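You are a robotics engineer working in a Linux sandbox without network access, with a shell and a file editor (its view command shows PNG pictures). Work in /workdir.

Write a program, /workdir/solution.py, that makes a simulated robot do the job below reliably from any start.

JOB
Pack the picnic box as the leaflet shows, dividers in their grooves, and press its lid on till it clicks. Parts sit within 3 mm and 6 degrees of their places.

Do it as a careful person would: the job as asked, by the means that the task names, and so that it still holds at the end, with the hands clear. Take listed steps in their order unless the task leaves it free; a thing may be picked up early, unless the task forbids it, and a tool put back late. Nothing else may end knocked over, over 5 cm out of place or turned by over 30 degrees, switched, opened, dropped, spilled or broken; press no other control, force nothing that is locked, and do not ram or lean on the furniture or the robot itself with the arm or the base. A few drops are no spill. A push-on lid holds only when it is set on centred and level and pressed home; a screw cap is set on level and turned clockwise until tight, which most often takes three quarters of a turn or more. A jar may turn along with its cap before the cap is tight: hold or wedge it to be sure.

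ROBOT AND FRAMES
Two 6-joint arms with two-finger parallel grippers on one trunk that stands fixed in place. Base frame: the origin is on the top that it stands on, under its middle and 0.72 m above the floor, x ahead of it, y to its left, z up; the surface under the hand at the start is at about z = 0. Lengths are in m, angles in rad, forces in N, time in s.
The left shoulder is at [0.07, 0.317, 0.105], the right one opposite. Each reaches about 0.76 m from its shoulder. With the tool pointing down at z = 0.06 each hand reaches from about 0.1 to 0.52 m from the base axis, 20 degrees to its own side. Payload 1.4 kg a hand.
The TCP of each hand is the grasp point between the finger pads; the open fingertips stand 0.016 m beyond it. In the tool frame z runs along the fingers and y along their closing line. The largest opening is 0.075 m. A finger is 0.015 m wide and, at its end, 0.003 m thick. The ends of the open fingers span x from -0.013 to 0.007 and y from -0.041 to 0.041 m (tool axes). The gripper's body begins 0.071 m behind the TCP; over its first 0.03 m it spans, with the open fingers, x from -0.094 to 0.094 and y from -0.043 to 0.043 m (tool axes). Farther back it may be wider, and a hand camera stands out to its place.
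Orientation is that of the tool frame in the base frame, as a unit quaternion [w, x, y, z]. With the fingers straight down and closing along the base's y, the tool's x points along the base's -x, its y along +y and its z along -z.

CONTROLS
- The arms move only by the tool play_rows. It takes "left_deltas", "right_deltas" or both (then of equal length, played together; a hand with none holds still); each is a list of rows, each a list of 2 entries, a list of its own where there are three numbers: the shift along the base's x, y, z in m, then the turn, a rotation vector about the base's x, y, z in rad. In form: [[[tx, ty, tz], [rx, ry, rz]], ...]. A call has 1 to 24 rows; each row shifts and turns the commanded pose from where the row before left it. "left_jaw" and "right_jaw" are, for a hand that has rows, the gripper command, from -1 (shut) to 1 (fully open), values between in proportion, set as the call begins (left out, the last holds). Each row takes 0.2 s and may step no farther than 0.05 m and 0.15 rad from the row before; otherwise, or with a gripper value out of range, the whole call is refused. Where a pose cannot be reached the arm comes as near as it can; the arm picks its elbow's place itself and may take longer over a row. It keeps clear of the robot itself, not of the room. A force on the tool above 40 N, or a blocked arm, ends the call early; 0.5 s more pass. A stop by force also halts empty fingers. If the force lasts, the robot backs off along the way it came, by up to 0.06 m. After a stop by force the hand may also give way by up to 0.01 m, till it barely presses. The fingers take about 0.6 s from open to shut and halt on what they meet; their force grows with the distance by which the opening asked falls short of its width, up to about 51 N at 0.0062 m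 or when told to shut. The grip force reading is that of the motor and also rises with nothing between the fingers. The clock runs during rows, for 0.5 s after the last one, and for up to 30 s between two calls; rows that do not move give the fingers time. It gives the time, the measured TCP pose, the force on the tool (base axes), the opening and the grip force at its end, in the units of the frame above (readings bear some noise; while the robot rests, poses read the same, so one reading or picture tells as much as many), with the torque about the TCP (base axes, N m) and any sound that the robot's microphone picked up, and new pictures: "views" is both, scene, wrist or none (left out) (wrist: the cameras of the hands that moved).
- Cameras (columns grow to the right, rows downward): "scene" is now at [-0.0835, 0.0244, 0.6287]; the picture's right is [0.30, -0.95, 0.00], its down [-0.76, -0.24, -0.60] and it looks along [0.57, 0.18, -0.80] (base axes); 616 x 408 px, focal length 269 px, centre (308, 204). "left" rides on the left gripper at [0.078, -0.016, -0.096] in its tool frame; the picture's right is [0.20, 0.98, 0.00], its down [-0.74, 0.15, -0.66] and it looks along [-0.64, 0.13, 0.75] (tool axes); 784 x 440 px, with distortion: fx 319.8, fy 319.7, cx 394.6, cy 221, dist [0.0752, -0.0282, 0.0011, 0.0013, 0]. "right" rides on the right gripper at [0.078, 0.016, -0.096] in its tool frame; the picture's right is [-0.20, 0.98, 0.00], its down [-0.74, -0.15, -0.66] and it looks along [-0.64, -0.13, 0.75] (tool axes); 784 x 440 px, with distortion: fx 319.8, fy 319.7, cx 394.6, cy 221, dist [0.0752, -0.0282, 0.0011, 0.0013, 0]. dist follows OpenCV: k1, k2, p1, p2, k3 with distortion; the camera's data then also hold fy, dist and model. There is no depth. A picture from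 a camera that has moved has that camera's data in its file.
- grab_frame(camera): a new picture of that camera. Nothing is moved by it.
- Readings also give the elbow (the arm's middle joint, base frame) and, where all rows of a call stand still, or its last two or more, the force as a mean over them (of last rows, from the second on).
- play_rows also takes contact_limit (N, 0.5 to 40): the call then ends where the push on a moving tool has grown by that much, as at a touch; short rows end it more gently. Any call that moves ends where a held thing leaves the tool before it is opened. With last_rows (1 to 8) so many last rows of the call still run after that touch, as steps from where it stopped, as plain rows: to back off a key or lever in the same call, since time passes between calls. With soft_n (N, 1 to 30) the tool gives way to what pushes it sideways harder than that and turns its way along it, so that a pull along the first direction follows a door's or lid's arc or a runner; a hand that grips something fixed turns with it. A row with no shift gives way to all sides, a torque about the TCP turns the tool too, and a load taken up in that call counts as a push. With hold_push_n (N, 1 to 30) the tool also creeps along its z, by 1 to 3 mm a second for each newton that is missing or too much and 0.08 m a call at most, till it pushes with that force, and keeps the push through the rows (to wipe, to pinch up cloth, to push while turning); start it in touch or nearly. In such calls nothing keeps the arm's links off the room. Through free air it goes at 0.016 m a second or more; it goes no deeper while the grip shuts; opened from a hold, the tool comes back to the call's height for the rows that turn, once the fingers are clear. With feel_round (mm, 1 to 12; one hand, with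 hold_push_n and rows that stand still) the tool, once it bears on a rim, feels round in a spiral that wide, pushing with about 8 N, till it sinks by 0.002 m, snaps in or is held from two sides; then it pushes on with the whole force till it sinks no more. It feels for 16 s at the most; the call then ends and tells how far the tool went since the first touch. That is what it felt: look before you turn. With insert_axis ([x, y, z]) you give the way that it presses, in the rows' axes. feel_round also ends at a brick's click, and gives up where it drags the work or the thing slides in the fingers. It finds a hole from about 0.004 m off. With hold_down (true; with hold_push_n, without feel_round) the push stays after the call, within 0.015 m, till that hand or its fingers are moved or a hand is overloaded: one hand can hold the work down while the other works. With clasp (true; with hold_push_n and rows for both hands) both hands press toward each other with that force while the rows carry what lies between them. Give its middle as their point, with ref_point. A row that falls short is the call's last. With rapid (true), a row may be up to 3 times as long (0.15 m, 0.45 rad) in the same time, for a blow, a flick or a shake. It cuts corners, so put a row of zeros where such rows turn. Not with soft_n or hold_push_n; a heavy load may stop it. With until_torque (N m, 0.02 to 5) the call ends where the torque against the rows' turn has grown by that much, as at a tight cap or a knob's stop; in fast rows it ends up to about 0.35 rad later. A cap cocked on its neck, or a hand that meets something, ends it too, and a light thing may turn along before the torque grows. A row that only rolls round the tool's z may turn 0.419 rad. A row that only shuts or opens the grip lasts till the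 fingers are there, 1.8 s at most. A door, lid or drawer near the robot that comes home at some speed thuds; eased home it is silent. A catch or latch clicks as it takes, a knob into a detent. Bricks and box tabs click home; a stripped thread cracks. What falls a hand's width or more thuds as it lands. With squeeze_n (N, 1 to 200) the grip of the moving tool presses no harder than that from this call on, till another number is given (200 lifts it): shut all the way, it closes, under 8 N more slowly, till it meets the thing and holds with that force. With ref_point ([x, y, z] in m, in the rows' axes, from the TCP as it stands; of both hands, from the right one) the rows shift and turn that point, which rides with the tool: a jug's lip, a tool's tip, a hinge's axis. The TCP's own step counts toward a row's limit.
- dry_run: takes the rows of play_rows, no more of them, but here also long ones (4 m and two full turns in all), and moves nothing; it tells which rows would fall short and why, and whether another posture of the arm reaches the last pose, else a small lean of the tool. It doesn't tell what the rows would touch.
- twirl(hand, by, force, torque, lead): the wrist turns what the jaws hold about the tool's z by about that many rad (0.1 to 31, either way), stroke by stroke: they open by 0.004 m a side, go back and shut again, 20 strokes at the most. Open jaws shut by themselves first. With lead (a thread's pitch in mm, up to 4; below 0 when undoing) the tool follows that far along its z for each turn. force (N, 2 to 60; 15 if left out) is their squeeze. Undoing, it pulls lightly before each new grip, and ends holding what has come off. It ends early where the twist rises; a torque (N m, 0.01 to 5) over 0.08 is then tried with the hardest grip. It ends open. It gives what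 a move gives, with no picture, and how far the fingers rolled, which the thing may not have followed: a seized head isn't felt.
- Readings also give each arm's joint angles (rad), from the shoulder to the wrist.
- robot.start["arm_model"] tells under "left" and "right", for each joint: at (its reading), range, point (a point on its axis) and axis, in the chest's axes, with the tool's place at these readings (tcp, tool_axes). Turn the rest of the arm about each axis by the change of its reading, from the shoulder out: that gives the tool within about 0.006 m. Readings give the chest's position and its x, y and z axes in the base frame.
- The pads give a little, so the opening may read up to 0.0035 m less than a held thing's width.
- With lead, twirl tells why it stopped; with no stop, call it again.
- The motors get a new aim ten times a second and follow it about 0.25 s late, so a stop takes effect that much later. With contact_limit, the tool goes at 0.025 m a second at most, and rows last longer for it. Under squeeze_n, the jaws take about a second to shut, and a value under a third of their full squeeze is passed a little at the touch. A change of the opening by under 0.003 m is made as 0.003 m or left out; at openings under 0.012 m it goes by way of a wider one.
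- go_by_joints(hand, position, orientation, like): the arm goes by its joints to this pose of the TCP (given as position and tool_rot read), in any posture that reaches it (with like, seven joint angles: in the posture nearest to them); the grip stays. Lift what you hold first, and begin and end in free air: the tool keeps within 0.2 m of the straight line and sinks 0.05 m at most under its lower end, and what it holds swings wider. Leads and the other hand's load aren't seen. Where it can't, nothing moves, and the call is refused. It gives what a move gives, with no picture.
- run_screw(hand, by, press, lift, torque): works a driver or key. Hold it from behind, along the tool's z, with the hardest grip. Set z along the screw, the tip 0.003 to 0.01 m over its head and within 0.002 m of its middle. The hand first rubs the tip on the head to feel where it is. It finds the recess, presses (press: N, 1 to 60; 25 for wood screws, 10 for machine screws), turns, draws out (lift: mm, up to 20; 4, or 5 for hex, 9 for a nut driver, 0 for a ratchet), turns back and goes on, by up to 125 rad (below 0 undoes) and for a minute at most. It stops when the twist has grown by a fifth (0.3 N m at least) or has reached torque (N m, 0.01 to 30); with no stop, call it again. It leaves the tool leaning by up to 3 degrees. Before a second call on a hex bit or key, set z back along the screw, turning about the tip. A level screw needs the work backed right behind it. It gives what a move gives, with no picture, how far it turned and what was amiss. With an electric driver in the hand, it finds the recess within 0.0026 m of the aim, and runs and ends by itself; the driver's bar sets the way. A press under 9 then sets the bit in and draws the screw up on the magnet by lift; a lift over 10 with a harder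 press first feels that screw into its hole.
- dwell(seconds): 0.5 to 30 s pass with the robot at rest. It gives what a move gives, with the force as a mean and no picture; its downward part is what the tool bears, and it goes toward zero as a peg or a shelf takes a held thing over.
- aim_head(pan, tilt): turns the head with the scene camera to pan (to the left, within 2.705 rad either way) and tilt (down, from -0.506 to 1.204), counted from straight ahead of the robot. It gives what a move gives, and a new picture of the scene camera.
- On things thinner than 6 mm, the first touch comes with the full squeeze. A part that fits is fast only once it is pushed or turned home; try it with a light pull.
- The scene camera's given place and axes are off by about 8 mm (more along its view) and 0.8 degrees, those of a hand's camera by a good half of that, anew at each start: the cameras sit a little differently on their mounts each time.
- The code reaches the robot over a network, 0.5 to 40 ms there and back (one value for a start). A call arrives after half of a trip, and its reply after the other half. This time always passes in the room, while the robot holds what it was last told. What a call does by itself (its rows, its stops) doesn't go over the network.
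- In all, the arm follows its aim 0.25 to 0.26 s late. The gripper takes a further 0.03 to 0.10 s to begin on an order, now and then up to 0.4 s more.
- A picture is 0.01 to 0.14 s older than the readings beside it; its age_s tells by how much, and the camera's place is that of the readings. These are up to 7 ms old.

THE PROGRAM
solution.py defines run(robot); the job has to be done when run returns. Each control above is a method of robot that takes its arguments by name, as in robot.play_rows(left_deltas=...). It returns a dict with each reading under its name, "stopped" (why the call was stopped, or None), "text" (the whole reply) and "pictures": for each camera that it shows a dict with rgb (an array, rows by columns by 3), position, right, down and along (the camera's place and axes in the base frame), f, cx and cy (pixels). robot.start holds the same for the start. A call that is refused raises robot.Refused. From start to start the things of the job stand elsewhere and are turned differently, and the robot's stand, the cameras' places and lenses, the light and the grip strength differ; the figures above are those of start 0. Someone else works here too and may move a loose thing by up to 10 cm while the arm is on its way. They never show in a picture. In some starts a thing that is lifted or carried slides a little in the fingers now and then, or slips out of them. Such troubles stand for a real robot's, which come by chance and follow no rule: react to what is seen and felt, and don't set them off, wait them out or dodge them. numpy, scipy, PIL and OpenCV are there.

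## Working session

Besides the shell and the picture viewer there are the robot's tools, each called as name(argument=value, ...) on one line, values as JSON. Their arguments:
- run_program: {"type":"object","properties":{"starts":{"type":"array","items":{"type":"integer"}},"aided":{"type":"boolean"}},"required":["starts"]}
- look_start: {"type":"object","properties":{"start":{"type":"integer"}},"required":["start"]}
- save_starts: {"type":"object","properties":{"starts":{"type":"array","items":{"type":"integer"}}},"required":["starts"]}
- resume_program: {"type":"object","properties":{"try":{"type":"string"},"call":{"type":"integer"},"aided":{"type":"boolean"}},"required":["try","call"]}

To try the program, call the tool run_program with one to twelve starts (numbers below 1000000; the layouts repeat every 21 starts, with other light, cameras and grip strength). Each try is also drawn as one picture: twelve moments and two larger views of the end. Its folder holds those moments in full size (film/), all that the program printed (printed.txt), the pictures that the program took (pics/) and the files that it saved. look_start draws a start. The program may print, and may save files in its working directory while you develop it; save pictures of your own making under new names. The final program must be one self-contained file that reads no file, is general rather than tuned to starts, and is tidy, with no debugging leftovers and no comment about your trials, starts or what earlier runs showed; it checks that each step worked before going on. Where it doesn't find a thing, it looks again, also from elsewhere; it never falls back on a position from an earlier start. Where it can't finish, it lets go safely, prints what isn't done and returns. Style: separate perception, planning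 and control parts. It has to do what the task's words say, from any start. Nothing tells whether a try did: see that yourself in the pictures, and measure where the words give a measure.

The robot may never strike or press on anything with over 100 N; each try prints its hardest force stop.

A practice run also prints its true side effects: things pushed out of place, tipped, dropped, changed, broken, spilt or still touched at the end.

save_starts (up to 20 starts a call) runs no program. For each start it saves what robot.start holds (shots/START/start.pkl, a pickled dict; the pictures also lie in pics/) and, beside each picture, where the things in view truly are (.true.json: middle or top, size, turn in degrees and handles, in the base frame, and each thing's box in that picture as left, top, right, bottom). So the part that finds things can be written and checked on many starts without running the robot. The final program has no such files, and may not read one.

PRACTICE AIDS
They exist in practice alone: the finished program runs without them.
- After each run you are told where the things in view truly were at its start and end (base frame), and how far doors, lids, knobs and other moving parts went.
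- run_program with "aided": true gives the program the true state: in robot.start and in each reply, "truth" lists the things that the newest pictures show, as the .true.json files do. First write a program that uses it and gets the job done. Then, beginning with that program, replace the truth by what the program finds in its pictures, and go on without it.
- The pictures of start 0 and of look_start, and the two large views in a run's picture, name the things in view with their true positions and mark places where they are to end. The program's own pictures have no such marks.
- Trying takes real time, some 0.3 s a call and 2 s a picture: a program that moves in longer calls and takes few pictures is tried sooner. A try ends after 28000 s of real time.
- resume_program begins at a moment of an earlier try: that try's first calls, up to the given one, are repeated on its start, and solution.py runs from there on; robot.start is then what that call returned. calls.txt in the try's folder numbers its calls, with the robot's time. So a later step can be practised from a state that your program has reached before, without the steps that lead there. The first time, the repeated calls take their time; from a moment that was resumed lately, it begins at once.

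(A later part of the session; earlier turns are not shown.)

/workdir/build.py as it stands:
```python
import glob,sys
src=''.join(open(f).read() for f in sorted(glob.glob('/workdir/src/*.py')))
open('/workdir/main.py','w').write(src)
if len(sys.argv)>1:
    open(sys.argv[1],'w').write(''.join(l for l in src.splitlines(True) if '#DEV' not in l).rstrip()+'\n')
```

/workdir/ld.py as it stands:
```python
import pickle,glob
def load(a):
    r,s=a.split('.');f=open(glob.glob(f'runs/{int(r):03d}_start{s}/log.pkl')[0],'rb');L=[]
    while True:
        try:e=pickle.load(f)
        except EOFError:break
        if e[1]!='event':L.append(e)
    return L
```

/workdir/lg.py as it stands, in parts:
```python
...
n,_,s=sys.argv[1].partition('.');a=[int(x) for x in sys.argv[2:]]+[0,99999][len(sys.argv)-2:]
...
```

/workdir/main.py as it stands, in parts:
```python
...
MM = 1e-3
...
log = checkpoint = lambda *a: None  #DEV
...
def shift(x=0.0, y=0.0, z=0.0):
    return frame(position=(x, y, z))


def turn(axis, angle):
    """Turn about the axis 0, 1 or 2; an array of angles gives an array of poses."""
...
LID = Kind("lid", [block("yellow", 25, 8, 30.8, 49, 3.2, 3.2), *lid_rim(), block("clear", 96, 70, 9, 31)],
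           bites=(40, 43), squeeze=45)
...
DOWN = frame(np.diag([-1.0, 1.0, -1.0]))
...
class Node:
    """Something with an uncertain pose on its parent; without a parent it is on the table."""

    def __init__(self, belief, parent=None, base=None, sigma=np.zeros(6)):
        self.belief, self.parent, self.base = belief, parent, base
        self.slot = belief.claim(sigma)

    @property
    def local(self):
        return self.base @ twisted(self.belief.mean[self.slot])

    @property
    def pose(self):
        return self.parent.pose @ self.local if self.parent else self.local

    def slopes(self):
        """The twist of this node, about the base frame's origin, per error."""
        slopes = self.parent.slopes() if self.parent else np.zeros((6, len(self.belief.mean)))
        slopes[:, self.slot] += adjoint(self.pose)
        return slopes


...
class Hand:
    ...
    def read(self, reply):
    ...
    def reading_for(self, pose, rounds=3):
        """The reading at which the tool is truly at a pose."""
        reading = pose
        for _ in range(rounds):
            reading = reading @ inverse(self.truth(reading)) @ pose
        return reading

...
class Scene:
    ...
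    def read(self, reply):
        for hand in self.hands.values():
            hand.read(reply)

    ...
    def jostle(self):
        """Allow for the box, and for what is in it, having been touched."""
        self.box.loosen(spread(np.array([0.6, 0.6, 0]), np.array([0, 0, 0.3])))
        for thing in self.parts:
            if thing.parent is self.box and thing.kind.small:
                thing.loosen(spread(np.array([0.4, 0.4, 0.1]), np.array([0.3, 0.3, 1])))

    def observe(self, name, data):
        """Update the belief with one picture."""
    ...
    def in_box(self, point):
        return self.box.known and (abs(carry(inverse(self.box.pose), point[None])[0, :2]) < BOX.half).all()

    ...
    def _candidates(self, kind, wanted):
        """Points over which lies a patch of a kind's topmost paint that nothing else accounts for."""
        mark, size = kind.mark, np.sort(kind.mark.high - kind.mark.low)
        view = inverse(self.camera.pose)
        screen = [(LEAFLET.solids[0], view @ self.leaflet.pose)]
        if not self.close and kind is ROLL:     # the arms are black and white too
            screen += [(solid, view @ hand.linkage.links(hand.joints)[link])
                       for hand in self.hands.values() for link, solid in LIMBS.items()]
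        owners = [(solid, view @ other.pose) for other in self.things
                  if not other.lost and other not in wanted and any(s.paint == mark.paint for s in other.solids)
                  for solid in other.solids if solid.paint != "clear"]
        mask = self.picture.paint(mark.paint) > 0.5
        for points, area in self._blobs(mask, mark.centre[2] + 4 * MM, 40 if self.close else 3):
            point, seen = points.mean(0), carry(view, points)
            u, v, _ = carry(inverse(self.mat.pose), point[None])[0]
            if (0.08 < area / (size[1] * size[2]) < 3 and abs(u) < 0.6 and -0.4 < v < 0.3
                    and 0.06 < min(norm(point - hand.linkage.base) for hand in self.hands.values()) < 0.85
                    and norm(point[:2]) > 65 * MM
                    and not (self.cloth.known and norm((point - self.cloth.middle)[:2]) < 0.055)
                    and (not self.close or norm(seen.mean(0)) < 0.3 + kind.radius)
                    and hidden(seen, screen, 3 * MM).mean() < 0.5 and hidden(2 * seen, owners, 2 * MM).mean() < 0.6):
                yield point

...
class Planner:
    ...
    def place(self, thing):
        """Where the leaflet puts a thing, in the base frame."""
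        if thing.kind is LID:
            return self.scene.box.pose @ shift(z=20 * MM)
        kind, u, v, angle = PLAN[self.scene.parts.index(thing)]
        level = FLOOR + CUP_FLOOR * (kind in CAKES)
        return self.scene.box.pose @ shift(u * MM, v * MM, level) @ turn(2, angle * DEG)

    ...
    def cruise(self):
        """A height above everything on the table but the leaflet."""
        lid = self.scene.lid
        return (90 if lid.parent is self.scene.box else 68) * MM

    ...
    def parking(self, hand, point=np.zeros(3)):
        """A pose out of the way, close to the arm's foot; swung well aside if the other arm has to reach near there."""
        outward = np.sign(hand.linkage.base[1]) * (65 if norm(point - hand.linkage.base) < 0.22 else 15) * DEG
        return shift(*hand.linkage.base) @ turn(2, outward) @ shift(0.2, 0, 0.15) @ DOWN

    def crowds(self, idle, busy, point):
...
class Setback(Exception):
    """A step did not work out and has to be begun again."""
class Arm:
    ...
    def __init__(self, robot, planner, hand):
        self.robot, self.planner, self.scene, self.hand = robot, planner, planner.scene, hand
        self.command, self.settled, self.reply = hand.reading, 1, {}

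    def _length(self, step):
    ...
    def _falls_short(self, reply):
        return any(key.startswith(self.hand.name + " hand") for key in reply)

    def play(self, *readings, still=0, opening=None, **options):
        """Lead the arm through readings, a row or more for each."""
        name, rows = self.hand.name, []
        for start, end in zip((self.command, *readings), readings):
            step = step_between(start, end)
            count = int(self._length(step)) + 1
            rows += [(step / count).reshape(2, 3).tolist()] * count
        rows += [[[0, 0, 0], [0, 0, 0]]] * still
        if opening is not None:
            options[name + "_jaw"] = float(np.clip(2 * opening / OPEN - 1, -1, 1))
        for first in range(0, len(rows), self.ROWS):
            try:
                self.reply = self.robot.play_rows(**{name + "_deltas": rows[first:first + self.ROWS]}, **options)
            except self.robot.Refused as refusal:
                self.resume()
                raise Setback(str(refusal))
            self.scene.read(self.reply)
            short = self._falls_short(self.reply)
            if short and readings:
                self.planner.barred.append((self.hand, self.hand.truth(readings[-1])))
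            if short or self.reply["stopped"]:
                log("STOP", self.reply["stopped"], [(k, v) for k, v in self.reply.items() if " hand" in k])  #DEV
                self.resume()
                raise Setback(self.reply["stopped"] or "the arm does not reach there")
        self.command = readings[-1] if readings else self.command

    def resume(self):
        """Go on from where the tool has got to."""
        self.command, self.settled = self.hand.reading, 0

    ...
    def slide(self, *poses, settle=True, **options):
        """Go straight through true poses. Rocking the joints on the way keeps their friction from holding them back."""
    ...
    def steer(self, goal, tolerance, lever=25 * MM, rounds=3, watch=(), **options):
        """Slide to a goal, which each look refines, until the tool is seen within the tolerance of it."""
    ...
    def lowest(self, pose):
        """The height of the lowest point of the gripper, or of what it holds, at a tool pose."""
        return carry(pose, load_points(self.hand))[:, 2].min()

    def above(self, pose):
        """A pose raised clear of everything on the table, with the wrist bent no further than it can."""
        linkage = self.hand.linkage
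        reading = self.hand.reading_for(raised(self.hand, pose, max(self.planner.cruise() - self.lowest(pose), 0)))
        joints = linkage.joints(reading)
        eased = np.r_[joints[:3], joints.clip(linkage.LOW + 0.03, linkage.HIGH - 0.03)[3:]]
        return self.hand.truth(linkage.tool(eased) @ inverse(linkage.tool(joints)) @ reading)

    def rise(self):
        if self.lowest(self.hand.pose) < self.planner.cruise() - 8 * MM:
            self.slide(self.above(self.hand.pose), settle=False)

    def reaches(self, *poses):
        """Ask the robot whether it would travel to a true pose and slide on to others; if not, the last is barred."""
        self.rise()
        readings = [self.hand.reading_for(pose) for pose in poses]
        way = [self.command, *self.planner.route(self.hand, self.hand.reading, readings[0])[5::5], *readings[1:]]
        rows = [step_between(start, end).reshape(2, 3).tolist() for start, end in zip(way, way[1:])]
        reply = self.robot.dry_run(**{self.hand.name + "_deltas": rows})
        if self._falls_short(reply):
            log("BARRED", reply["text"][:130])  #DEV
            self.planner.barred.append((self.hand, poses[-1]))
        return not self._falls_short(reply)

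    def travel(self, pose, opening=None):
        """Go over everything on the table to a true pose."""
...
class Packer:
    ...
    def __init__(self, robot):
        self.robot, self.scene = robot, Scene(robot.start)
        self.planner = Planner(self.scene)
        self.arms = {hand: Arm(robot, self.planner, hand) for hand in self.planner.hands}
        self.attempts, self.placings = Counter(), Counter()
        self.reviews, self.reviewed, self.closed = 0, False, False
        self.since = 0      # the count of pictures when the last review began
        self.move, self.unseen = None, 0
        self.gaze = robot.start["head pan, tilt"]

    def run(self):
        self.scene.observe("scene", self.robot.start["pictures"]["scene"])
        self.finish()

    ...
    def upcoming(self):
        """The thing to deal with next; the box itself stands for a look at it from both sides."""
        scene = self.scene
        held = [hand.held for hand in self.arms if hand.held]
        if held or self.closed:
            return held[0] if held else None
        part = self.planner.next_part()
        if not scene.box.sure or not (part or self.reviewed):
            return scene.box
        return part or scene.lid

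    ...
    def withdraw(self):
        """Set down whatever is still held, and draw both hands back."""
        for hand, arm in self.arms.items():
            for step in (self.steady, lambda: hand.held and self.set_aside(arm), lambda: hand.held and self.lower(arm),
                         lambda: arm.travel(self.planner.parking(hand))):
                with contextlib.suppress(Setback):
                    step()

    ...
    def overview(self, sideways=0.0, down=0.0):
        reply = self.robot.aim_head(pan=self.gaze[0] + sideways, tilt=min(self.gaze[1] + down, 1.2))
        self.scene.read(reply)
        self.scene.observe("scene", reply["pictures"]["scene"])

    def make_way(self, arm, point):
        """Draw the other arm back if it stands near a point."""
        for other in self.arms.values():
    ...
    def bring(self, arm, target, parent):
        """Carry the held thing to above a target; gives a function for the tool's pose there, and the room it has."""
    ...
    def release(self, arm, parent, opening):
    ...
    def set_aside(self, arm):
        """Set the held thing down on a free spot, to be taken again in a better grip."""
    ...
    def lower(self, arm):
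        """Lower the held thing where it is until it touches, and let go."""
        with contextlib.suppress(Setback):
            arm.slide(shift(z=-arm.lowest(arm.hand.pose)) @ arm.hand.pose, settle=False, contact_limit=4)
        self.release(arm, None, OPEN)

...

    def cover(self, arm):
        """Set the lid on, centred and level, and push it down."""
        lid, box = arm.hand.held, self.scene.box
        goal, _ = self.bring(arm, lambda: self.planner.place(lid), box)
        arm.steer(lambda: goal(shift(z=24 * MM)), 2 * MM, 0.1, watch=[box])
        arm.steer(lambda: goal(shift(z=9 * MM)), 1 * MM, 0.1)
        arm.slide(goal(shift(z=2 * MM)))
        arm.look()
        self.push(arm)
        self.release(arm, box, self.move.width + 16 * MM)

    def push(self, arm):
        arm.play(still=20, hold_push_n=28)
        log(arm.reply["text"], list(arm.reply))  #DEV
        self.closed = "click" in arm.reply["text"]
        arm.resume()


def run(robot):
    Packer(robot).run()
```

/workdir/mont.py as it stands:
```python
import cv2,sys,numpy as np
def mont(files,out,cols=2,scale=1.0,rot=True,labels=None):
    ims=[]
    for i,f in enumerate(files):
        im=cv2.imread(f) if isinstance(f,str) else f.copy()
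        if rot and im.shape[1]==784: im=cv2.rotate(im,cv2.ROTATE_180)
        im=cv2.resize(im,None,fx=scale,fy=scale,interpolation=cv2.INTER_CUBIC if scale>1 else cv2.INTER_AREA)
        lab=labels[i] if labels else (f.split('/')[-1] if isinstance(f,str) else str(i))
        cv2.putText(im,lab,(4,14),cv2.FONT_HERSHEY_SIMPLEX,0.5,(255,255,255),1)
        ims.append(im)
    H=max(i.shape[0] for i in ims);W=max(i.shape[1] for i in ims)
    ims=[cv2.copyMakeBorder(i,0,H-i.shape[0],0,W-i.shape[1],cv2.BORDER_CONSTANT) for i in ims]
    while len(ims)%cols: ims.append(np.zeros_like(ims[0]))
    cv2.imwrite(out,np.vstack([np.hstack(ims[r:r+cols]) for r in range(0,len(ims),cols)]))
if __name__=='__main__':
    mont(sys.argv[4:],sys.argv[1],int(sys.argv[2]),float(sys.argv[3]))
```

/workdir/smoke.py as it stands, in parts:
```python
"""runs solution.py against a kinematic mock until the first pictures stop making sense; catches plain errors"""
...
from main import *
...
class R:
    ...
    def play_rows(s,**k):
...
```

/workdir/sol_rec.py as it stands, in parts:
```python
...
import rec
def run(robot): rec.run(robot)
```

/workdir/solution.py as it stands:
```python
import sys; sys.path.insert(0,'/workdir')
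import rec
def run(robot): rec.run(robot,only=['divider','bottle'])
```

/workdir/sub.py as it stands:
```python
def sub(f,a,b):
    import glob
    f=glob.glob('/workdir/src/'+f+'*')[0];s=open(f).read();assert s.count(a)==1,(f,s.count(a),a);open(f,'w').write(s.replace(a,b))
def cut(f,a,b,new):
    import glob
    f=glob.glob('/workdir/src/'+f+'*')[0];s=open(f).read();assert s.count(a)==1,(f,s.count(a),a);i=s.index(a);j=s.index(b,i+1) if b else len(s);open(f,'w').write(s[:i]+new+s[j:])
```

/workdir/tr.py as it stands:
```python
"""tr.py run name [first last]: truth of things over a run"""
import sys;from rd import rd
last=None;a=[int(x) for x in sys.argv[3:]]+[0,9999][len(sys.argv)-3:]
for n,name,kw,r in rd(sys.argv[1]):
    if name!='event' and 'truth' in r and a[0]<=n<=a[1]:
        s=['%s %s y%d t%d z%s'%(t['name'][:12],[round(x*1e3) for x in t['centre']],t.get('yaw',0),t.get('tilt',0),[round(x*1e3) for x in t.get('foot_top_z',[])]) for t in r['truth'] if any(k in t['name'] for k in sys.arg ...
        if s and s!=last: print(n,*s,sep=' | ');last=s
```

```bash
cd /workdir && python3 - <<'E'
from ld import *
import numpy as np
for a,lo,hi in (('19.5',142,164),('19.8',160,178),('19.4',208,222),('19.13',156,169)):
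    print(a)
    for n,nm,kw,q in load(a):
        if lo<=n<=hi:
            T={t['name']:t for t in q.get('truth',[])} if isinstance(q.get('truth'),list) else {}
            if n==lo and T: print(list(T.values())[0])
            l=[t for k,t in T.items() if 'lid' in k];b=[t for k,t in T.items() if 'picnic box' in k]
            print(n,nm[:4],q.get('left_position'),q.get('left_wrist_force'),q.get('left_grip_width'),q.get('heard',''),[ (t.get('middle'),t.get('turn')) for t in l+b] if nm=='grab_frame' else '')
E
```

```text
19.5
{'name': 'seaweed rice roll', 'centre': [0.141, 0.006, 0.015], 'size': [0.036, 0.036, 0.03], 'yaw': -156.0, 'tilt': 0, 'foot_top_z': [0.0, 0.03]}
142 grab None None None  [(None, None), (None, None)]
143 play [0.387, 0.243, 0.0571] [1.5, 0.5, 0.8] 0.0154  
144 play [0.3885, 0.2432, 0.1163] [0.9, -0.9, -1.1] 0.0154  
145 play [0.3884, 0.2431, 0.1165] [1.0, 0.3, -0.3] 0.0154  
146 dry_ None None None  
147 play [0.354, -0.0822, 0.1184] [-0.8, 0.4, -0.2] 0.0154  
148 grab None None None  [(None, None), (None, None)]
149 play [0.3665, -0.0947, 0.1039] [-1.4, 0.6, -0.6] 0.0154  
150 grab None None None  [(None, None), (None, None)]
151 play [0.3656, -0.0938, 0.0873] [-0.4, -0.9, -2.3] 0.0154 snap 
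152 grab None None None  [(None, None), (None, None)]
153 play [0.3642, -0.0955, 0.0867] [0.9, -1.0, -2.0] 0.0154  
154 grab None None None  [(None, None), (None, None)]
155 play [0.3645, -0.0964, 0.088] [-1.5, 1.2, -3.0] 0.0154  
156 grab None None None  [(None, None), (None, None)]
157 play [0.3651, -0.0956, 0.0822] [-3.0, 2.9, -2.6] 0.0154  
158 grab None None None  [(None, None), (None, None)]
159 play [0.3608, -0.0972, 0.0745] [-1.2, 5.5, 27.2] 0.0154  
160 play [0.3589, -0.0996, 0.073] [-3.7, 4.5, 24.8] 0.0319  
161 play [0.3578, -0.1007, 0.09] [-1.7, 2.9, -0.3] 0.0322  
162 grab None None None  [(None, None), (None, None)]
163 play [0.3591, -0.1044, 0.0894] [1.2, -1.6, 1.9] 0.0322  
164 play [0.3588, -0.1059, 0.0889] [2.2, -3.1, 0.8] 0.0322  
19.8
{'name': 'seaweed rice roll', 'centre': [0.426, 0.442, 0.021], 'size': [0.036, 0.036, 0.03], 'yaw': 161.0, 'tilt': 0, 'foot_top_z': [0.006, 0.036]}
160 play [0.5921, 0.3912, 0.1281] [-1.3, -0.3, -2.1] 0.0154  
161 play [0.5969, 0.3913, 0.1377] [2.8, 0.5, -0.8] 0.0154  
162 dry_ None None None  
163 play [0.3853, 0.2361, 0.1239] [1.5, -0.3, -0.6] 0.0154  
164 grab None None None  [(None, None), (None, None)]
165 play [0.3875, 0.2357, 0.1067] [-1.2, 1.3, -1.5] 0.0154  
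166 grab None None None  [(None, None), (None, None)]
167 play [0.3869, 0.2357, 0.0902] [-0.5, 0.4, -0.6] 0.0154  
168 grab None None None  [(None, None), (None, None)]
169 play [0.3874, 0.2363, 0.0907] [0.1, 0.1, -0.9] 0.0154  
170 grab None None None  [(None, None), (None, None)]
171 play [0.3873, 0.2356, 0.0914] [1.7, -0.5, -0.1] 0.0154  
172 grab None None None  [(None, None), (None, None)]
173 play [0.3876, 0.2364, 0.0843] [-0.9, 0.7, -0.7] 0.0154  
174 grab None None None  [(None, None), (None, None)]
175 play [0.3884, 0.2395, 0.0769] [-7.4, -6.3, 25.5] 0.0154 snap 
176 play [0.391, 0.2378, 0.0777] [-1.9, -0.4, 7.9] 0.0314  
177 play [0.3901, 0.2391, 0.0778] [-1.3, -0.7, 5.8] 0.0272  
178 play [0.3927, 0.2376, 0.0781] [-1.0, -2.7, 5.3] 0.0371  
19.4
{'name': 'seaweed rice roll', 'centre': [0.266, 0.481, 0.015], 'size': [0.036, 0.036, 0.03], 'yaw': -107.0, 'tilt': 0, 'foot_top_z': [0.0, 0.03]}
208 play [0.3901, 0.2309, 0.1032] [-0.2, 0.0, -1.3] 0.0152  
209 grab None None None  [(None, None), (None, None)]
210 play [0.3928, 0.2309, 0.1054] [-0.7, 0.3, -1.3] 0.0152  
211 grab None None None  [(None, None), (None, None)]
212 play [0.3925, 0.2316, 0.0913] [-0.9, 0.9, -1.6] 0.0152  
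213 grab None None None  [(None, None), (None, None)]
214 play [0.3931, 0.2308, 0.0916] [0.8, -0.6, -0.6] 0.0152  
215 grab None None None  [(None, None), (None, None)]
216 play [0.3932, 0.2316, 0.085] [-1.5, 0.2, 0.9] 0.0152  
217 grab None None None  [(None, None), (None, None)]
218 play [0.3921, 0.2338, 0.0768] [-5.4, -3.5, 26.5] 0.0152 snap 
219 play [0.3958, 0.2325, 0.0762] [-3.0, -2.4, 22.2] 0.0324  
220 play [0.4027, 0.2346, 0.1002] [1.0, 0.2, -1.8] 0.0324  
221 grab None None None  [(None, None), (None, None)]
222 play [0.4086, 0.2362, 0.1027] [-2.2, 0.9, -1.0] 0.0324  
19.13
{'name': 'seaweed rice roll', 'centre': [0.337, 0.477, 0.015], 'size': [0.036, 0.036, 0.03], 'yaw': -111.0, 'tilt': 0, 'foot_top_z': [0.0, 0.03]}
156 dry_ None None None  
157 play [0.3878, 0.2357, 0.1182] [1.5, -1.0, 0.0] 0.0152  
158 grab None None None  [(None, None), (None, None)]
159 play [0.3897, 0.2345, 0.101] [-2.0, 0.3, -0.6] 0.0152  
160 grab None None None  [(None, None), (None, None)]
161 play [0.3897, 0.2345, 0.0876] [-0.2, -0.5, 0.4] 0.0152  
162 grab None None None  [(None, None), (None, None)]
163 play [0.39, 0.2353, 0.0799] [-1.1, 0.5, 0.8] 0.0152  
164 grab None None None  [(None, None), (None, None)]
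165 play [0.3892, 0.2375, 0.0714] [-4.0, -4.1, 26.5] 0.0152 snap 
166 play [0.3909, 0.2357, 0.0782] [-0.2, -0.7, -0.1] 0.0326  
167 play [0.3955, 0.237, 0.0939] [-0.7, 0.4, -1.1] 0.0326  
168 grab None None None  [(None, None), (None, None)]
169 play [0.3989, 0.2387, 0.0959] [-1.1, -0.4, -1.5] 0.0326  
```

```bash
cd /workdir && python3 tr.py 19.5 "lid,picnic box" 140 170; python3 tr.py 19.8 "lid,picnic box" 160 185;python3 tr.py 19.4 "lid,picnic box" 205 224;python3 tr.py 19.13 "lid,picnic box" 155 170; awk '$1>=147 && $1<=168' runs/019_start5/dev.txt | cut -c1-200 | grep -v "^ *[a-z]"
```

```text
140 | snap lid [385, 240, 31] y-90 t0 z[6, 55] | picnic box [359, -103, 19] y-90 t0 z[6, 32]
144 | snap lid [386, 240, 90] y-90 t0 z[64, 115] | picnic box [359, -103, 19] y-90 t0 z[6, 32]
147 | snap lid [347, -91, 87] y-91 t1 z[61, 114] | picnic box [359, -103, 19] y-90 t0 z[6, 32]
149 | snap lid [360, -102, 73] y-90 t1 z[47, 98] | picnic box [359, -103, 19] y-90 t0 z[6, 32]
150 | snap lid [360, -102, 72] y-90 t1 z[47, 98] | picnic box [359, -103, 19] y-90 t0 z[6, 32]
151 | snap lid [360, -101, 56] y-90 t0 z[30, 81] | picnic box [360, -101, 24] y-90 t0 z[10, 38]
153 | snap lid [358, -102, 54] y-90 t1 z[27, 82] | picnic box [357, -102, 23] y-90 t1 z[7, 38]
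155 | snap lid [358, -104, 56] y-90 t1 z[30, 82] | picnic box [357, -104, 25] y-90 t1 z[10, 39]
157 | snap lid [359, -104, 51] y-90 t0 z[26, 76] | picnic box [358, -104, 20] y-90 t0 z[6, 33]
159 | snap lid [358, -104, 50] y-90 t0 z[26, 75] | picnic box [358, -104, 19] y-90 t0 z[6, 32]
160 | snap lid [359, -104, 50] y-90 t0 z[26, 75] | picnic box [359, -104, 19] y-90 t0 z[6, 32]
161 | snap lid [359, -105, 51] y-90 t0 z[26, 75] | picnic box [359, -105, 19] y-90 t0 z[6, 32]
165 | snap lid [388, -78, 51] y-92 t0 z[26, 75] | picnic box [388, -78, 19] y-92 t0 z[6, 32]
160 | snap lid [598, 388, 93] y75 t7 z[57, 129] | picnic box [392, 237, 19] y-135 t0 z[6, 32]
161 | snap lid [602, 388, 101] y75 t9 z[63, 139]
162 | snap lid [601, 388, 101] y75 t9 z[63, 139]
163 | snap lid [388, 236, 91] y45 t1 z[65, 117] | picnic box [392, 237, 19] y-135 t0 z[6, 32]
165 | snap lid [391, 236, 74] y45 t0 z[49, 100] | picnic box [392, 237, 19] y-135 t0 z[6, 32]
167 | snap lid [390, 236, 58] y45 t0 z[32, 83] | picnic box [392, 237, 19] y-135 t0 z[6, 32]
169 | snap lid [391, 237, 58] y45 t0 z[33, 84] | picnic box [392, 237, 19] y-135 t0 z[6, 32]
171 | snap lid [391, 236, 59] y45 t0 z[34, 84] | picnic box [392, 237, 19] y-135 t0 z[6, 32]
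173 | snap lid [391, 236, 52] y45 t0 z[27, 77] | picnic box [392, 237, 19] y-135 t0 z[6, 32]
175 | snap lid [392, 237, 50] y45 t0 z[26, 75] | picnic box [392, 237, 19] y-135 t0 z[6, 32]
176 | snap lid [392, 238, 50] y45 t0 z[26, 75] | picnic box [392, 238, 19] y-135 t0 z[6, 32]
177 | snap lid [393, 238, 51] y45 t0 z[26, 75] | picnic box [393, 238, 19] y-135 t0 z[6, 32]
182 | snap lid [389, 247, 51] y48 t0 z[26, 75] | picnic box [389, 247, 19] y-132 t0 z[6, 32]
205 | snap lid [565, 377, 85] y165 t1 z[60, 111] | picnic box [394, 237, 19] y-135 t0 z[6, 32]
206 | snap lid [396, 234, 96] y-135 t1 z[70, 121] | picnic box [394, 237, 19] y-135 t0 z[6, 32]
207 | snap lid [396, 235, 95] y-135 t1 z[70, 121] | picnic box [394, 237, 19] y-135 t0 z[6, 32]
208 | snap lid [391, 238, 70] y-135 t1 z[44, 96] | picnic box [394, 237, 19] y-135 t0 z[6, 32]
210 | snap lid [393, 237, 72] y-136 t0 z[47, 97] | picnic box [394, 237, 19] y-135 t0 z[6, 32]
212 | snap lid [393, 238, 58] y-135 t1 z[32, 83] | picnic box [394, 237, 19] y-135 t0 z[6, 32]
214 | snap lid [394, 238, 58] y-136 t0 z[33, 83] | picnic box [394, 237, 19] y-135 t0 z[6, 32]
216 | snap lid [394, 237, 52] y-135 t0 z[27, 77] | picnic box [394, 237, 19] y-135 t0 z[6, 32]
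218 | snap lid [394, 238, 50] y-136 t0 z[26, 75] | picnic box [394, 238, 19] y-135 t0 z[6, 32]
220 | snap lid [394, 238, 51] y-136 t0 z[26, 75] | picnic box [394, 238, 19] y-135 t0 z[6, 32]
155 | snap lid [559, 374, 89] y-165 t1 z[63, 114]
156 | snap lid [559, 374, 89] y-165 t1 z[64, 115]
157 | snap lid [389, 238, 90] y-136 t1 z[63, 117] | picnic box [393, 237, 19] y-135 t0 z[6, 32]
159 | snap lid [392, 237, 73] y-135 t1 z[47, 99] | picnic box [393, 237, 19] y-135 t0 z[6, 32]
161 | snap lid [392, 236, 59] y-135 t0 z[34, 85] | picnic box [393, 237, 19] y-135 t0 z[6, 32]
163 | snap lid [392, 237, 52] y-135 t0 z[27, 77] | picnic box [393, 237, 19] y-135 t0 z[6, 32]
165 | snap lid [393, 238, 50] y-135 t0 z[26, 75] | picnic box [393, 238, 19] y-135 t0 z[6, 32]
166 | snap lid [393, 238, 51] y-135 t0 z[26, 75] | picnic box [393, 238, 19] y-135 t0 z[6, 32]
 147  184.9   491    travel [ 1.2 -4.4  1.4 -2.4 -6.7  0.6]
 148  184.9   493   look left 0.3s mat 0.98/156 | WIDE | box 0.98/122 | long divider 0.79/97 | short divider 0.55/78 | lid 0.94/341
 149  187.1   498    slide [ 0.5  0.5 -0.2  4.5 -2.4 -3.1] [-1.4  0.6 -0.6]
 150  187.1   501   look left 0.3s mat 0.99/159 | box 0.90/122 | long divider 0.88/72 | short divider 0.34/92 | lid 0.90/340 | pink cake found  0.93/40
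 150  187.1   501    miss [-1.  -0.8  0.3 -6.3  5.2  0. ]
 151  189.2   505    slide [ 0.5  1.6 -1.7  6.5  0.4  0.2] [-0.4 -0.9 -2.3]
 152  189.2   507   look left 0.5s mat 0.99/166 | box 0.21/124 | long divider 0.12/88 | short divider 0.01/86 | WIDE | lid 0.80/340
 152  189.2   507    miss [-0.3 -3.6  1.4 -3.9  9.8 -2.8]
 153  191.3   511    slide [-1.1  2.  -2.1 11.3  5.4 -0.1] [ 0.9 -1.  -2. ]
 154  191.3   514   look left 0.4s mat 1.00/163 | box 0.16/114 | long divider 0.83/94 | short divider 0.00/91 | lid 0.81/342
 154  191.3   514    miss [  0.7  -2.2   2.4 -10.4  -7.6  -0.9]
 155  193.3   518    slide [-0.5  1.3 -1.1  4.6  2.3  3.1] [-1.5  1.2 -3. ]
 156  193.3   520   look left 0.4s mat 1.00/162 | box 0.01/137 | long divider 0.84/94 | short divider 0.00/91 | lid 0.80/343
 156  193.3   520    miss [ 1.2 -0.7  0.7 -5.3 -0.1 -1.5]
 157  195.3   524    slide [-0.4  1.6  0.5  5.7  5.8  1.8] [-3.   2.9 -2.6]
 158  195.3   526   look left 0.2s mat 1.00/163 | box 0.19/21 | long divider 0.85/94 | short divider 0.36/87 | lid 0.93/264
 159  200.1   540 clock: 200.1
 161  202.6   547    slide [  4.9  -9.5 -18.4 -15.9 -10.2  -2.2] [-1.7  2.9 -0.3]
 162  202.6   550   look left 0.5s fingers 0.90/178 | mat 1.00/153 | box 0.88/58 | long divider 0.92/103 | short divider 0.33/93 | WIDE | lid 0.96/268
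 162  202.6   550 DONE lid 0.98 [-0.6 -0.3  2.7  0.5 -0.1  0. ]
 162  202.6   550 ===  lid
 163  203.8   551    slide [  4.6  -8.3 -18.7  -6.   -3.4  -3.6] [ 1.2 -1.6  1.9]
 163  203.8   551 pick lid right [0.8 5.6] [ 370.7 -110.8   52.3] tilt 10 True
 164  204.6   553    slide [  4.2  -7.8 -19.1  -5.7  -3.2  -2.2] [ 2.2 -3.1  0.8]
 165  208.7   560    travel [-7.  12.4 21.4 -1.9 14.9  5.9]
 167  212.3   565    travel [ 1.5  1.9  0.6  2.7 -1.2  8.1]
 168  212.3   569   look right 1.0s fingers 0.97/182 | mat 0.96/182 | box 0.00/23 | long divider 0.00/120 | short divider 0.00/91 | lid 0.01/320
 168  212.3   569 SETBACK the lid is not where it was
 168  212.3   569 ===  lid
```

```bash
cd /workdir && cat rv.py; python3 rv.py 19.5 1 640 400 150 152 158 162 && echo ok
```

```text
"""rv.py run scale w h idx[:x:y].. : replay with current code and draw overlays to v/a.png"""
import sys
from replay import *
from mont import mont
s=float(sys.argv[2]);w,h=int(sys.argv[3]),int(sys.argv[4]);ids={int(a.split(':')[0]):[int(v) for v in a.split(':')[1:]] or ([392,220] if w>700 else [385,290]) for a in sys.argv[5:]};ims=[];lab=[]
for n,nm,sc,truth in replay(sys.argv[1],max(ids),min(ids)):
    if n in ids:
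        x,y=ids[n];im=cv2.cvtColor((255*(sc.picture.rgb.clip(0,255)/255)**.8).astype('u1'),cv2.COLOR_RGB2BGR)
        if sc.close: im=cv2.rotate(im,cv2.ROTATE_180)
        x0,y0=x-w//2,y-h//2
        im=cv2.resize(cv2.copyMakeBorder(im,200,200,200,200,0)[y0+200:y0+200+h,x0+200:x0+200+w],None,fx=s,fy=s,interpolation=cv2.INTER_CUBIC)
        for _,m in sc.fits:
            if m is None: continue
            o,e,st,miss,sw=m.dbg
            for u,k,dd in zip(o.pixels,st,miss):
                if sc.close: u=sc.picture.size-1-u
                cv2.circle(im,tuple(np.round((u-(x0,y0)+.5)*s-.5).astype(int)),1,(0,255,0) if k>.1 and abs(dd)<.5 else (255,255,0) if k>.1 and abs(dd)<1 else (255,0,255),-1)
        ims.append(im);lab.append(str(n))
mont(ims,'/workdir/v/a.png',max(1,int(1600/(w*s))) if len(ims)>1 else 1,1,labels=lab,rot=False)
ok
```

```bash
cd /workdir && awk '$1>=176 && $1<=200' runs/019_start8/dev.txt | cut -c1-230 | grep -v "^ *[a-z]" | head -50
```

```text
 176  236.7   640 STOP stopped in row 1 (left hand): the force on the tool passed its limit at 40 N (the readings are from after the stop); the commanded pose is now the measured one [('stopped in row 1 (left hand)', 'the force on
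 176  236.7   640 SETBACK stopped in row 1 (left hand): the force on the tool passed its limit at 40 N (the readings are from after the stop); the commanded pose is now the measured one
 176  236.7   640 ===  lid
 177  237.8   642  holds 27.2 16.0 0.1
 179  240.0   647    slide [-1.7  2.3 -3.8  7.5  3.7 -1.4] [ 0.4 -0.8 -1.4]
 180  241.0   652   look scene 2.0s 
 182  247.9   663    travel [ 1.6 -2.5  3.8  4.9  1.8  7. ]
 183  247.9   666   look left 1.2s fingers 0.94/181 | mat 0.92/193 | WIDE | WIDE | box 0.96/159 | long divider 0.56/86 | short divider 0.59/63
 184  250.9   670    travel [ 0.2 -1.7  2.3  6.1 11.   0.3]
 185  251.9   671    travel [-0.6 -0.5  0.6  4.5  3.4 -1.2]
 186  252.9   674   look scene 1.2s 
 187  255.4   680   look scene 1.1s 
 188  258.3   686   look scene 0.9s 
 189  260.7   691   look scene 1.0s 
 190  263.9   696    travel [ 0.4 -1.4  3.7 -2.  13.3  2.1]
 193  270.6   706    travel [ 0.   0.  -0.3 -0.8 -1.7  5.3]
 194  270.6   710   look right 0.6s fingers 0.81/169 | mat 0.29/89
 196  278.0   722    travel [-0.9 -0.7  0.9  6.5  3.2 -3.2]
 198  279.8   725    travel [ 2.9 -1.1  3.4  6.7  5.9  1.4]
 199  279.8   727   look left 0.7s fingers 0.94/181 | mat 0.95/101 | box 0.73/64 | long divider 0.67/21
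```

View /workdir/v/a.png

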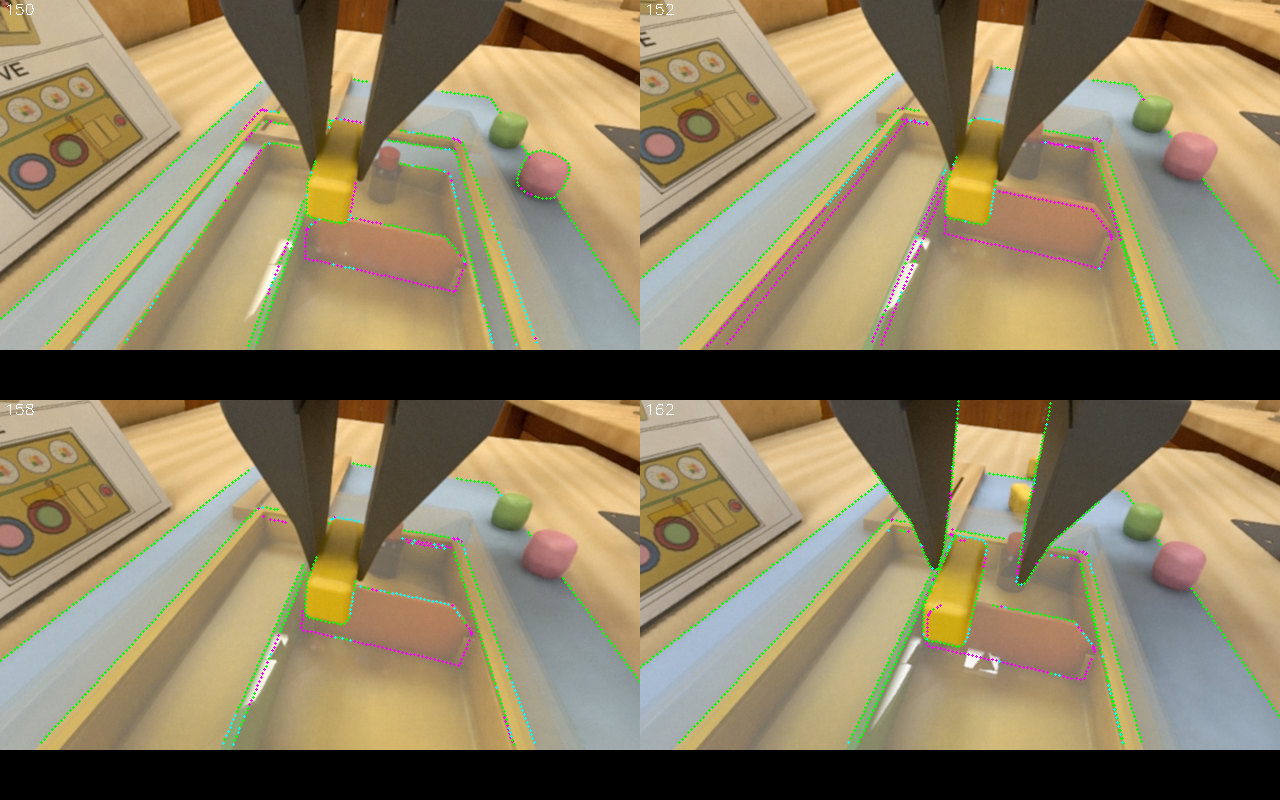

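```bash
cd /workdir && cat > e.py <<'E'
from sub import *
sub('f','''        self.command, self.settled, self.reply = hand.reading, 1, {}
''','''        self.command, self.settled = hand.reading, 1
        self.snapped = False    # whether the lid has been heard to snap on while this hand held it
''')
sub('f','''                self.reply = self.robot.play_rows(**{name + "_deltas": rows[first:first + self.ROWS]}, **options)
''','''                reply = self.robot.play_rows(**{name + "_deltas": rows[first:first + self.ROWS]}, **options)
''')
sub('f','''            self.scene.read(self.reply)
            short = self._falls_short(self.reply)
''','''            self.scene.read(reply)
            self.snapped |= self.hand.held is self.scene.lid and any(word in reply.get("heard", "") for word in ("snap", "click"))
            log("HEARD", reply["heard"]) if "heard" in reply else 0  #DEV
            short = self._falls_short(reply)
''')
sub('f','''            if short or self.reply["stopped"]:
                log("STOP", self.reply["stopped"], [(k, v) for k, v in self.reply.items() if " hand" in k])  #DEV
                self.resume()
                raise Setback(self.reply["stopped"] or "the arm does not reach there")
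''','''            if short or reply["stopped"]:
                log("STOP", reply["stopped"], [(k, v) for k, v in reply.items() if " hand" in k])  #DEV
                self.resume()
                raise Setback(reply["stopped"] or "the arm does not reach there")
''')
sub('f','''        if self.lowest(self.hand.pose) < self.planner.cruise() - 8 * MM:
            self.slide(self.above(self.hand.pose), settle=False)
''','''        for settle in (False, True):
            if self.lowest(self.hand.pose) < self.planner.cruise() - (8 + 6 * settle) * MM:
                self.settled *= not settle
                self.slide(self.above(self.hand.pose), settle=settle)
''')
sub('f','''        self.reviews, self.reviewed, self.closed = 0, False, False
''','''        self.reviews, self.reviewed = 0, False
''')
sub('f','''    def run(self):
        self.scene.observe(''','''    @property
    def closed(self):
        return any(arm.snapped for arm in self.arms.values())

    def run(self):
        self.scene.observe(''')
sub('f','''        held = [hand.held for hand in self.arms if hand.held]
        if held or self.closed:
            return held[0] if held else None
''','''        held = [hand.held for hand in self.arms if hand.held]
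        if held or self.closed:
            return None if self.closed else held[0]
''')
sub('f','''            for step in (self.steady, lambda: hand.held and self.set_aside(arm), lambda: hand.held and self.lower(arm),
                         lambda: arm.travel(self.planner.parking(hand))):
''','''            steps = [] if self.closed else [self.steady, lambda: hand.held and self.set_aside(arm)]
            for step in steps + [lambda: hand.held and self.lower(arm), lambda: arm.travel(self.planner.parking(hand))]:
''')
cut('f','    def cover(self, arm):','def run(robot):','''    def cover(self, arm):
        """Set the lid on, centred and level, and press it ever harder until it snaps."""
        lid, box = arm.hand.held, self.scene.box
        goal, _ = self.bring(arm, lambda: self.planner.place(lid), box)
        arm.steer(lambda: goal(shift(z=24 * MM)), 1.5 * MM, 0.1, watch=[box])
        arm.steer(lambda: goal(shift(z=13 * MM)), 1 * MM, 0.1)
        seat = goal()
        arm.slide(shift(z=2 * MM) @ seat)
        for depth in range(3, 28, 4):
            if not arm.snapped and arm.hand.force[2] < 28:
                arm.play(arm.hand.reading_for(shift(z=-depth * MM) @ seat), still=2)
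                log("   press", depth, arm.hand.force)  #DEV
        arm.slide(seat, settle=False)
        if not arm.snapped:
            self.scene.jostle()
            raise Setback("it has not snapped on")
        self.release(arm, box, self.move.width + 16 * MM)


''')
sub('d','''                  if not other.lost and other not in wanted and any(s.paint == mark.paint for s in other.solids)
''','''                  if not other.lost and other not in wanted and any(s.paint == mark.paint for s in other.solids)
                  and not (kind is LID and self.close and self.in_box(other.middle))
''')
sub('e','''        return shift(*hand.linkage.base) @ turn(2, outward) @ shift(0.2, 0, 0.15) @ DOWN
''','''        return shift(*hand.linkage.base) @ turn(2, outward) @ shift(0.28 if hand.held is self.scene.lid else 0.2, 0, 0.15) @ DOWN
''')
E
python3 e.py && grep -n "\.reply" src/*.py; python3 build.py && cp sol_rec.py solution.py && cat solution.py && python3 smoke.py | tail -3; cat lg.py
```

```text
import sys; sys.path.insert(0,'/workdir')
import rec
def run(robot): rec.run(robot)
smoke ok
"""lg.py run[.start] [first last] : compact log"""
import sys,glob,re
n,_,s=sys.argv[1].partition('.');a=[int(x) for x in sys.argv[2:]]+[0,99999][len(sys.argv)-2:]
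AB={'long divider':'LD','short divider':'SD','blue cup':'BC','red cup':'RC','pink cake':'PC','green cake':'GC','omelette':'OM','bottle':'BO'}
for d in sorted(glob.glob(f'/workdir/runs/{int(n):03d}_start{s or "*"}')):
    print('##',d.split('start')[-1],end='');last=None;rep=0;cur=''
    out=[]
    for l in open(d+'/dev.txt'):
        m=re.match(r' *(\d+) +[\d.]+ +\d+ (.*)',l)
        if not m or not a[0]<=int(m[1])<=a[1]: continue
        t=m[2]
        for k,v in AB.items(): t=t.replace(k,v)
        t=re.sub(r'\s+',' ',t).replace('[ ','[').replace(' ]',']').strip()
        if t.startswith('==='): out.append([m[1],t[4:]])
        elif not out: continue
        elif t.startswith('pick'):
            q=re.match(r'pick \S+ (\w)\w+ \[(\S+) (\S+)\] \[(.*)\] tilt (\d+) (\w+)',t);out[-1].append(f'{q[1]}{q[5]}°'+('' if q[6]=='True' else '>'))
        elif t.startswith('DONE'):
            q=t.split(' ',3);out[-1].append('=aside' if q[2]=='inf' else f'={q[2]}'+(q[3] if float(q[2])>.6 else ''))
        elif t.startswith('BARRED'): out[-1].append('b')
        elif t.startswith('home'): out[-1].append('h'+t.split('[')[1].split()[0])
        elif t.startswith('PACKED'):
            q=float(t.split()[-1])
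            if len(out)>1 and out[-2][-1].startswith('=') and q<.6: out.pop()
            else: out[-1].append(f'ok{q}')
        elif t.startswith('REVIEW'): out[-1].append(t[7:].replace('0.','.'))
        elif t.startswith('SETBACK'): out[-1].append('!'+t[8:38])
    for o in out:
        k=' '.join(o[1:])
        if k==last: print('+',end='')
        else: print(f' | {o[0]} {k}',end='')
        last=k
    print()
```

```bash
cd /workdir && cat > e.py <<'E'
from sub import *
cut('f','        for settle in (False, True):','    def reaches(','''        if self.lowest(self.hand.pose) < self.planner.cruise() - 8 * MM:
            self.slide(self.above(self.hand.pose), settle=False)
        if self.lowest(self.hand.pose) < self.planner.cruise() - 14 * MM:
            self.resume()
            self.slide(self.above(self.hand.pose))

''')
E
python3 e.py && python3 build.py && python3 smoke.py | tail -3
```

```text
smoke ok
```

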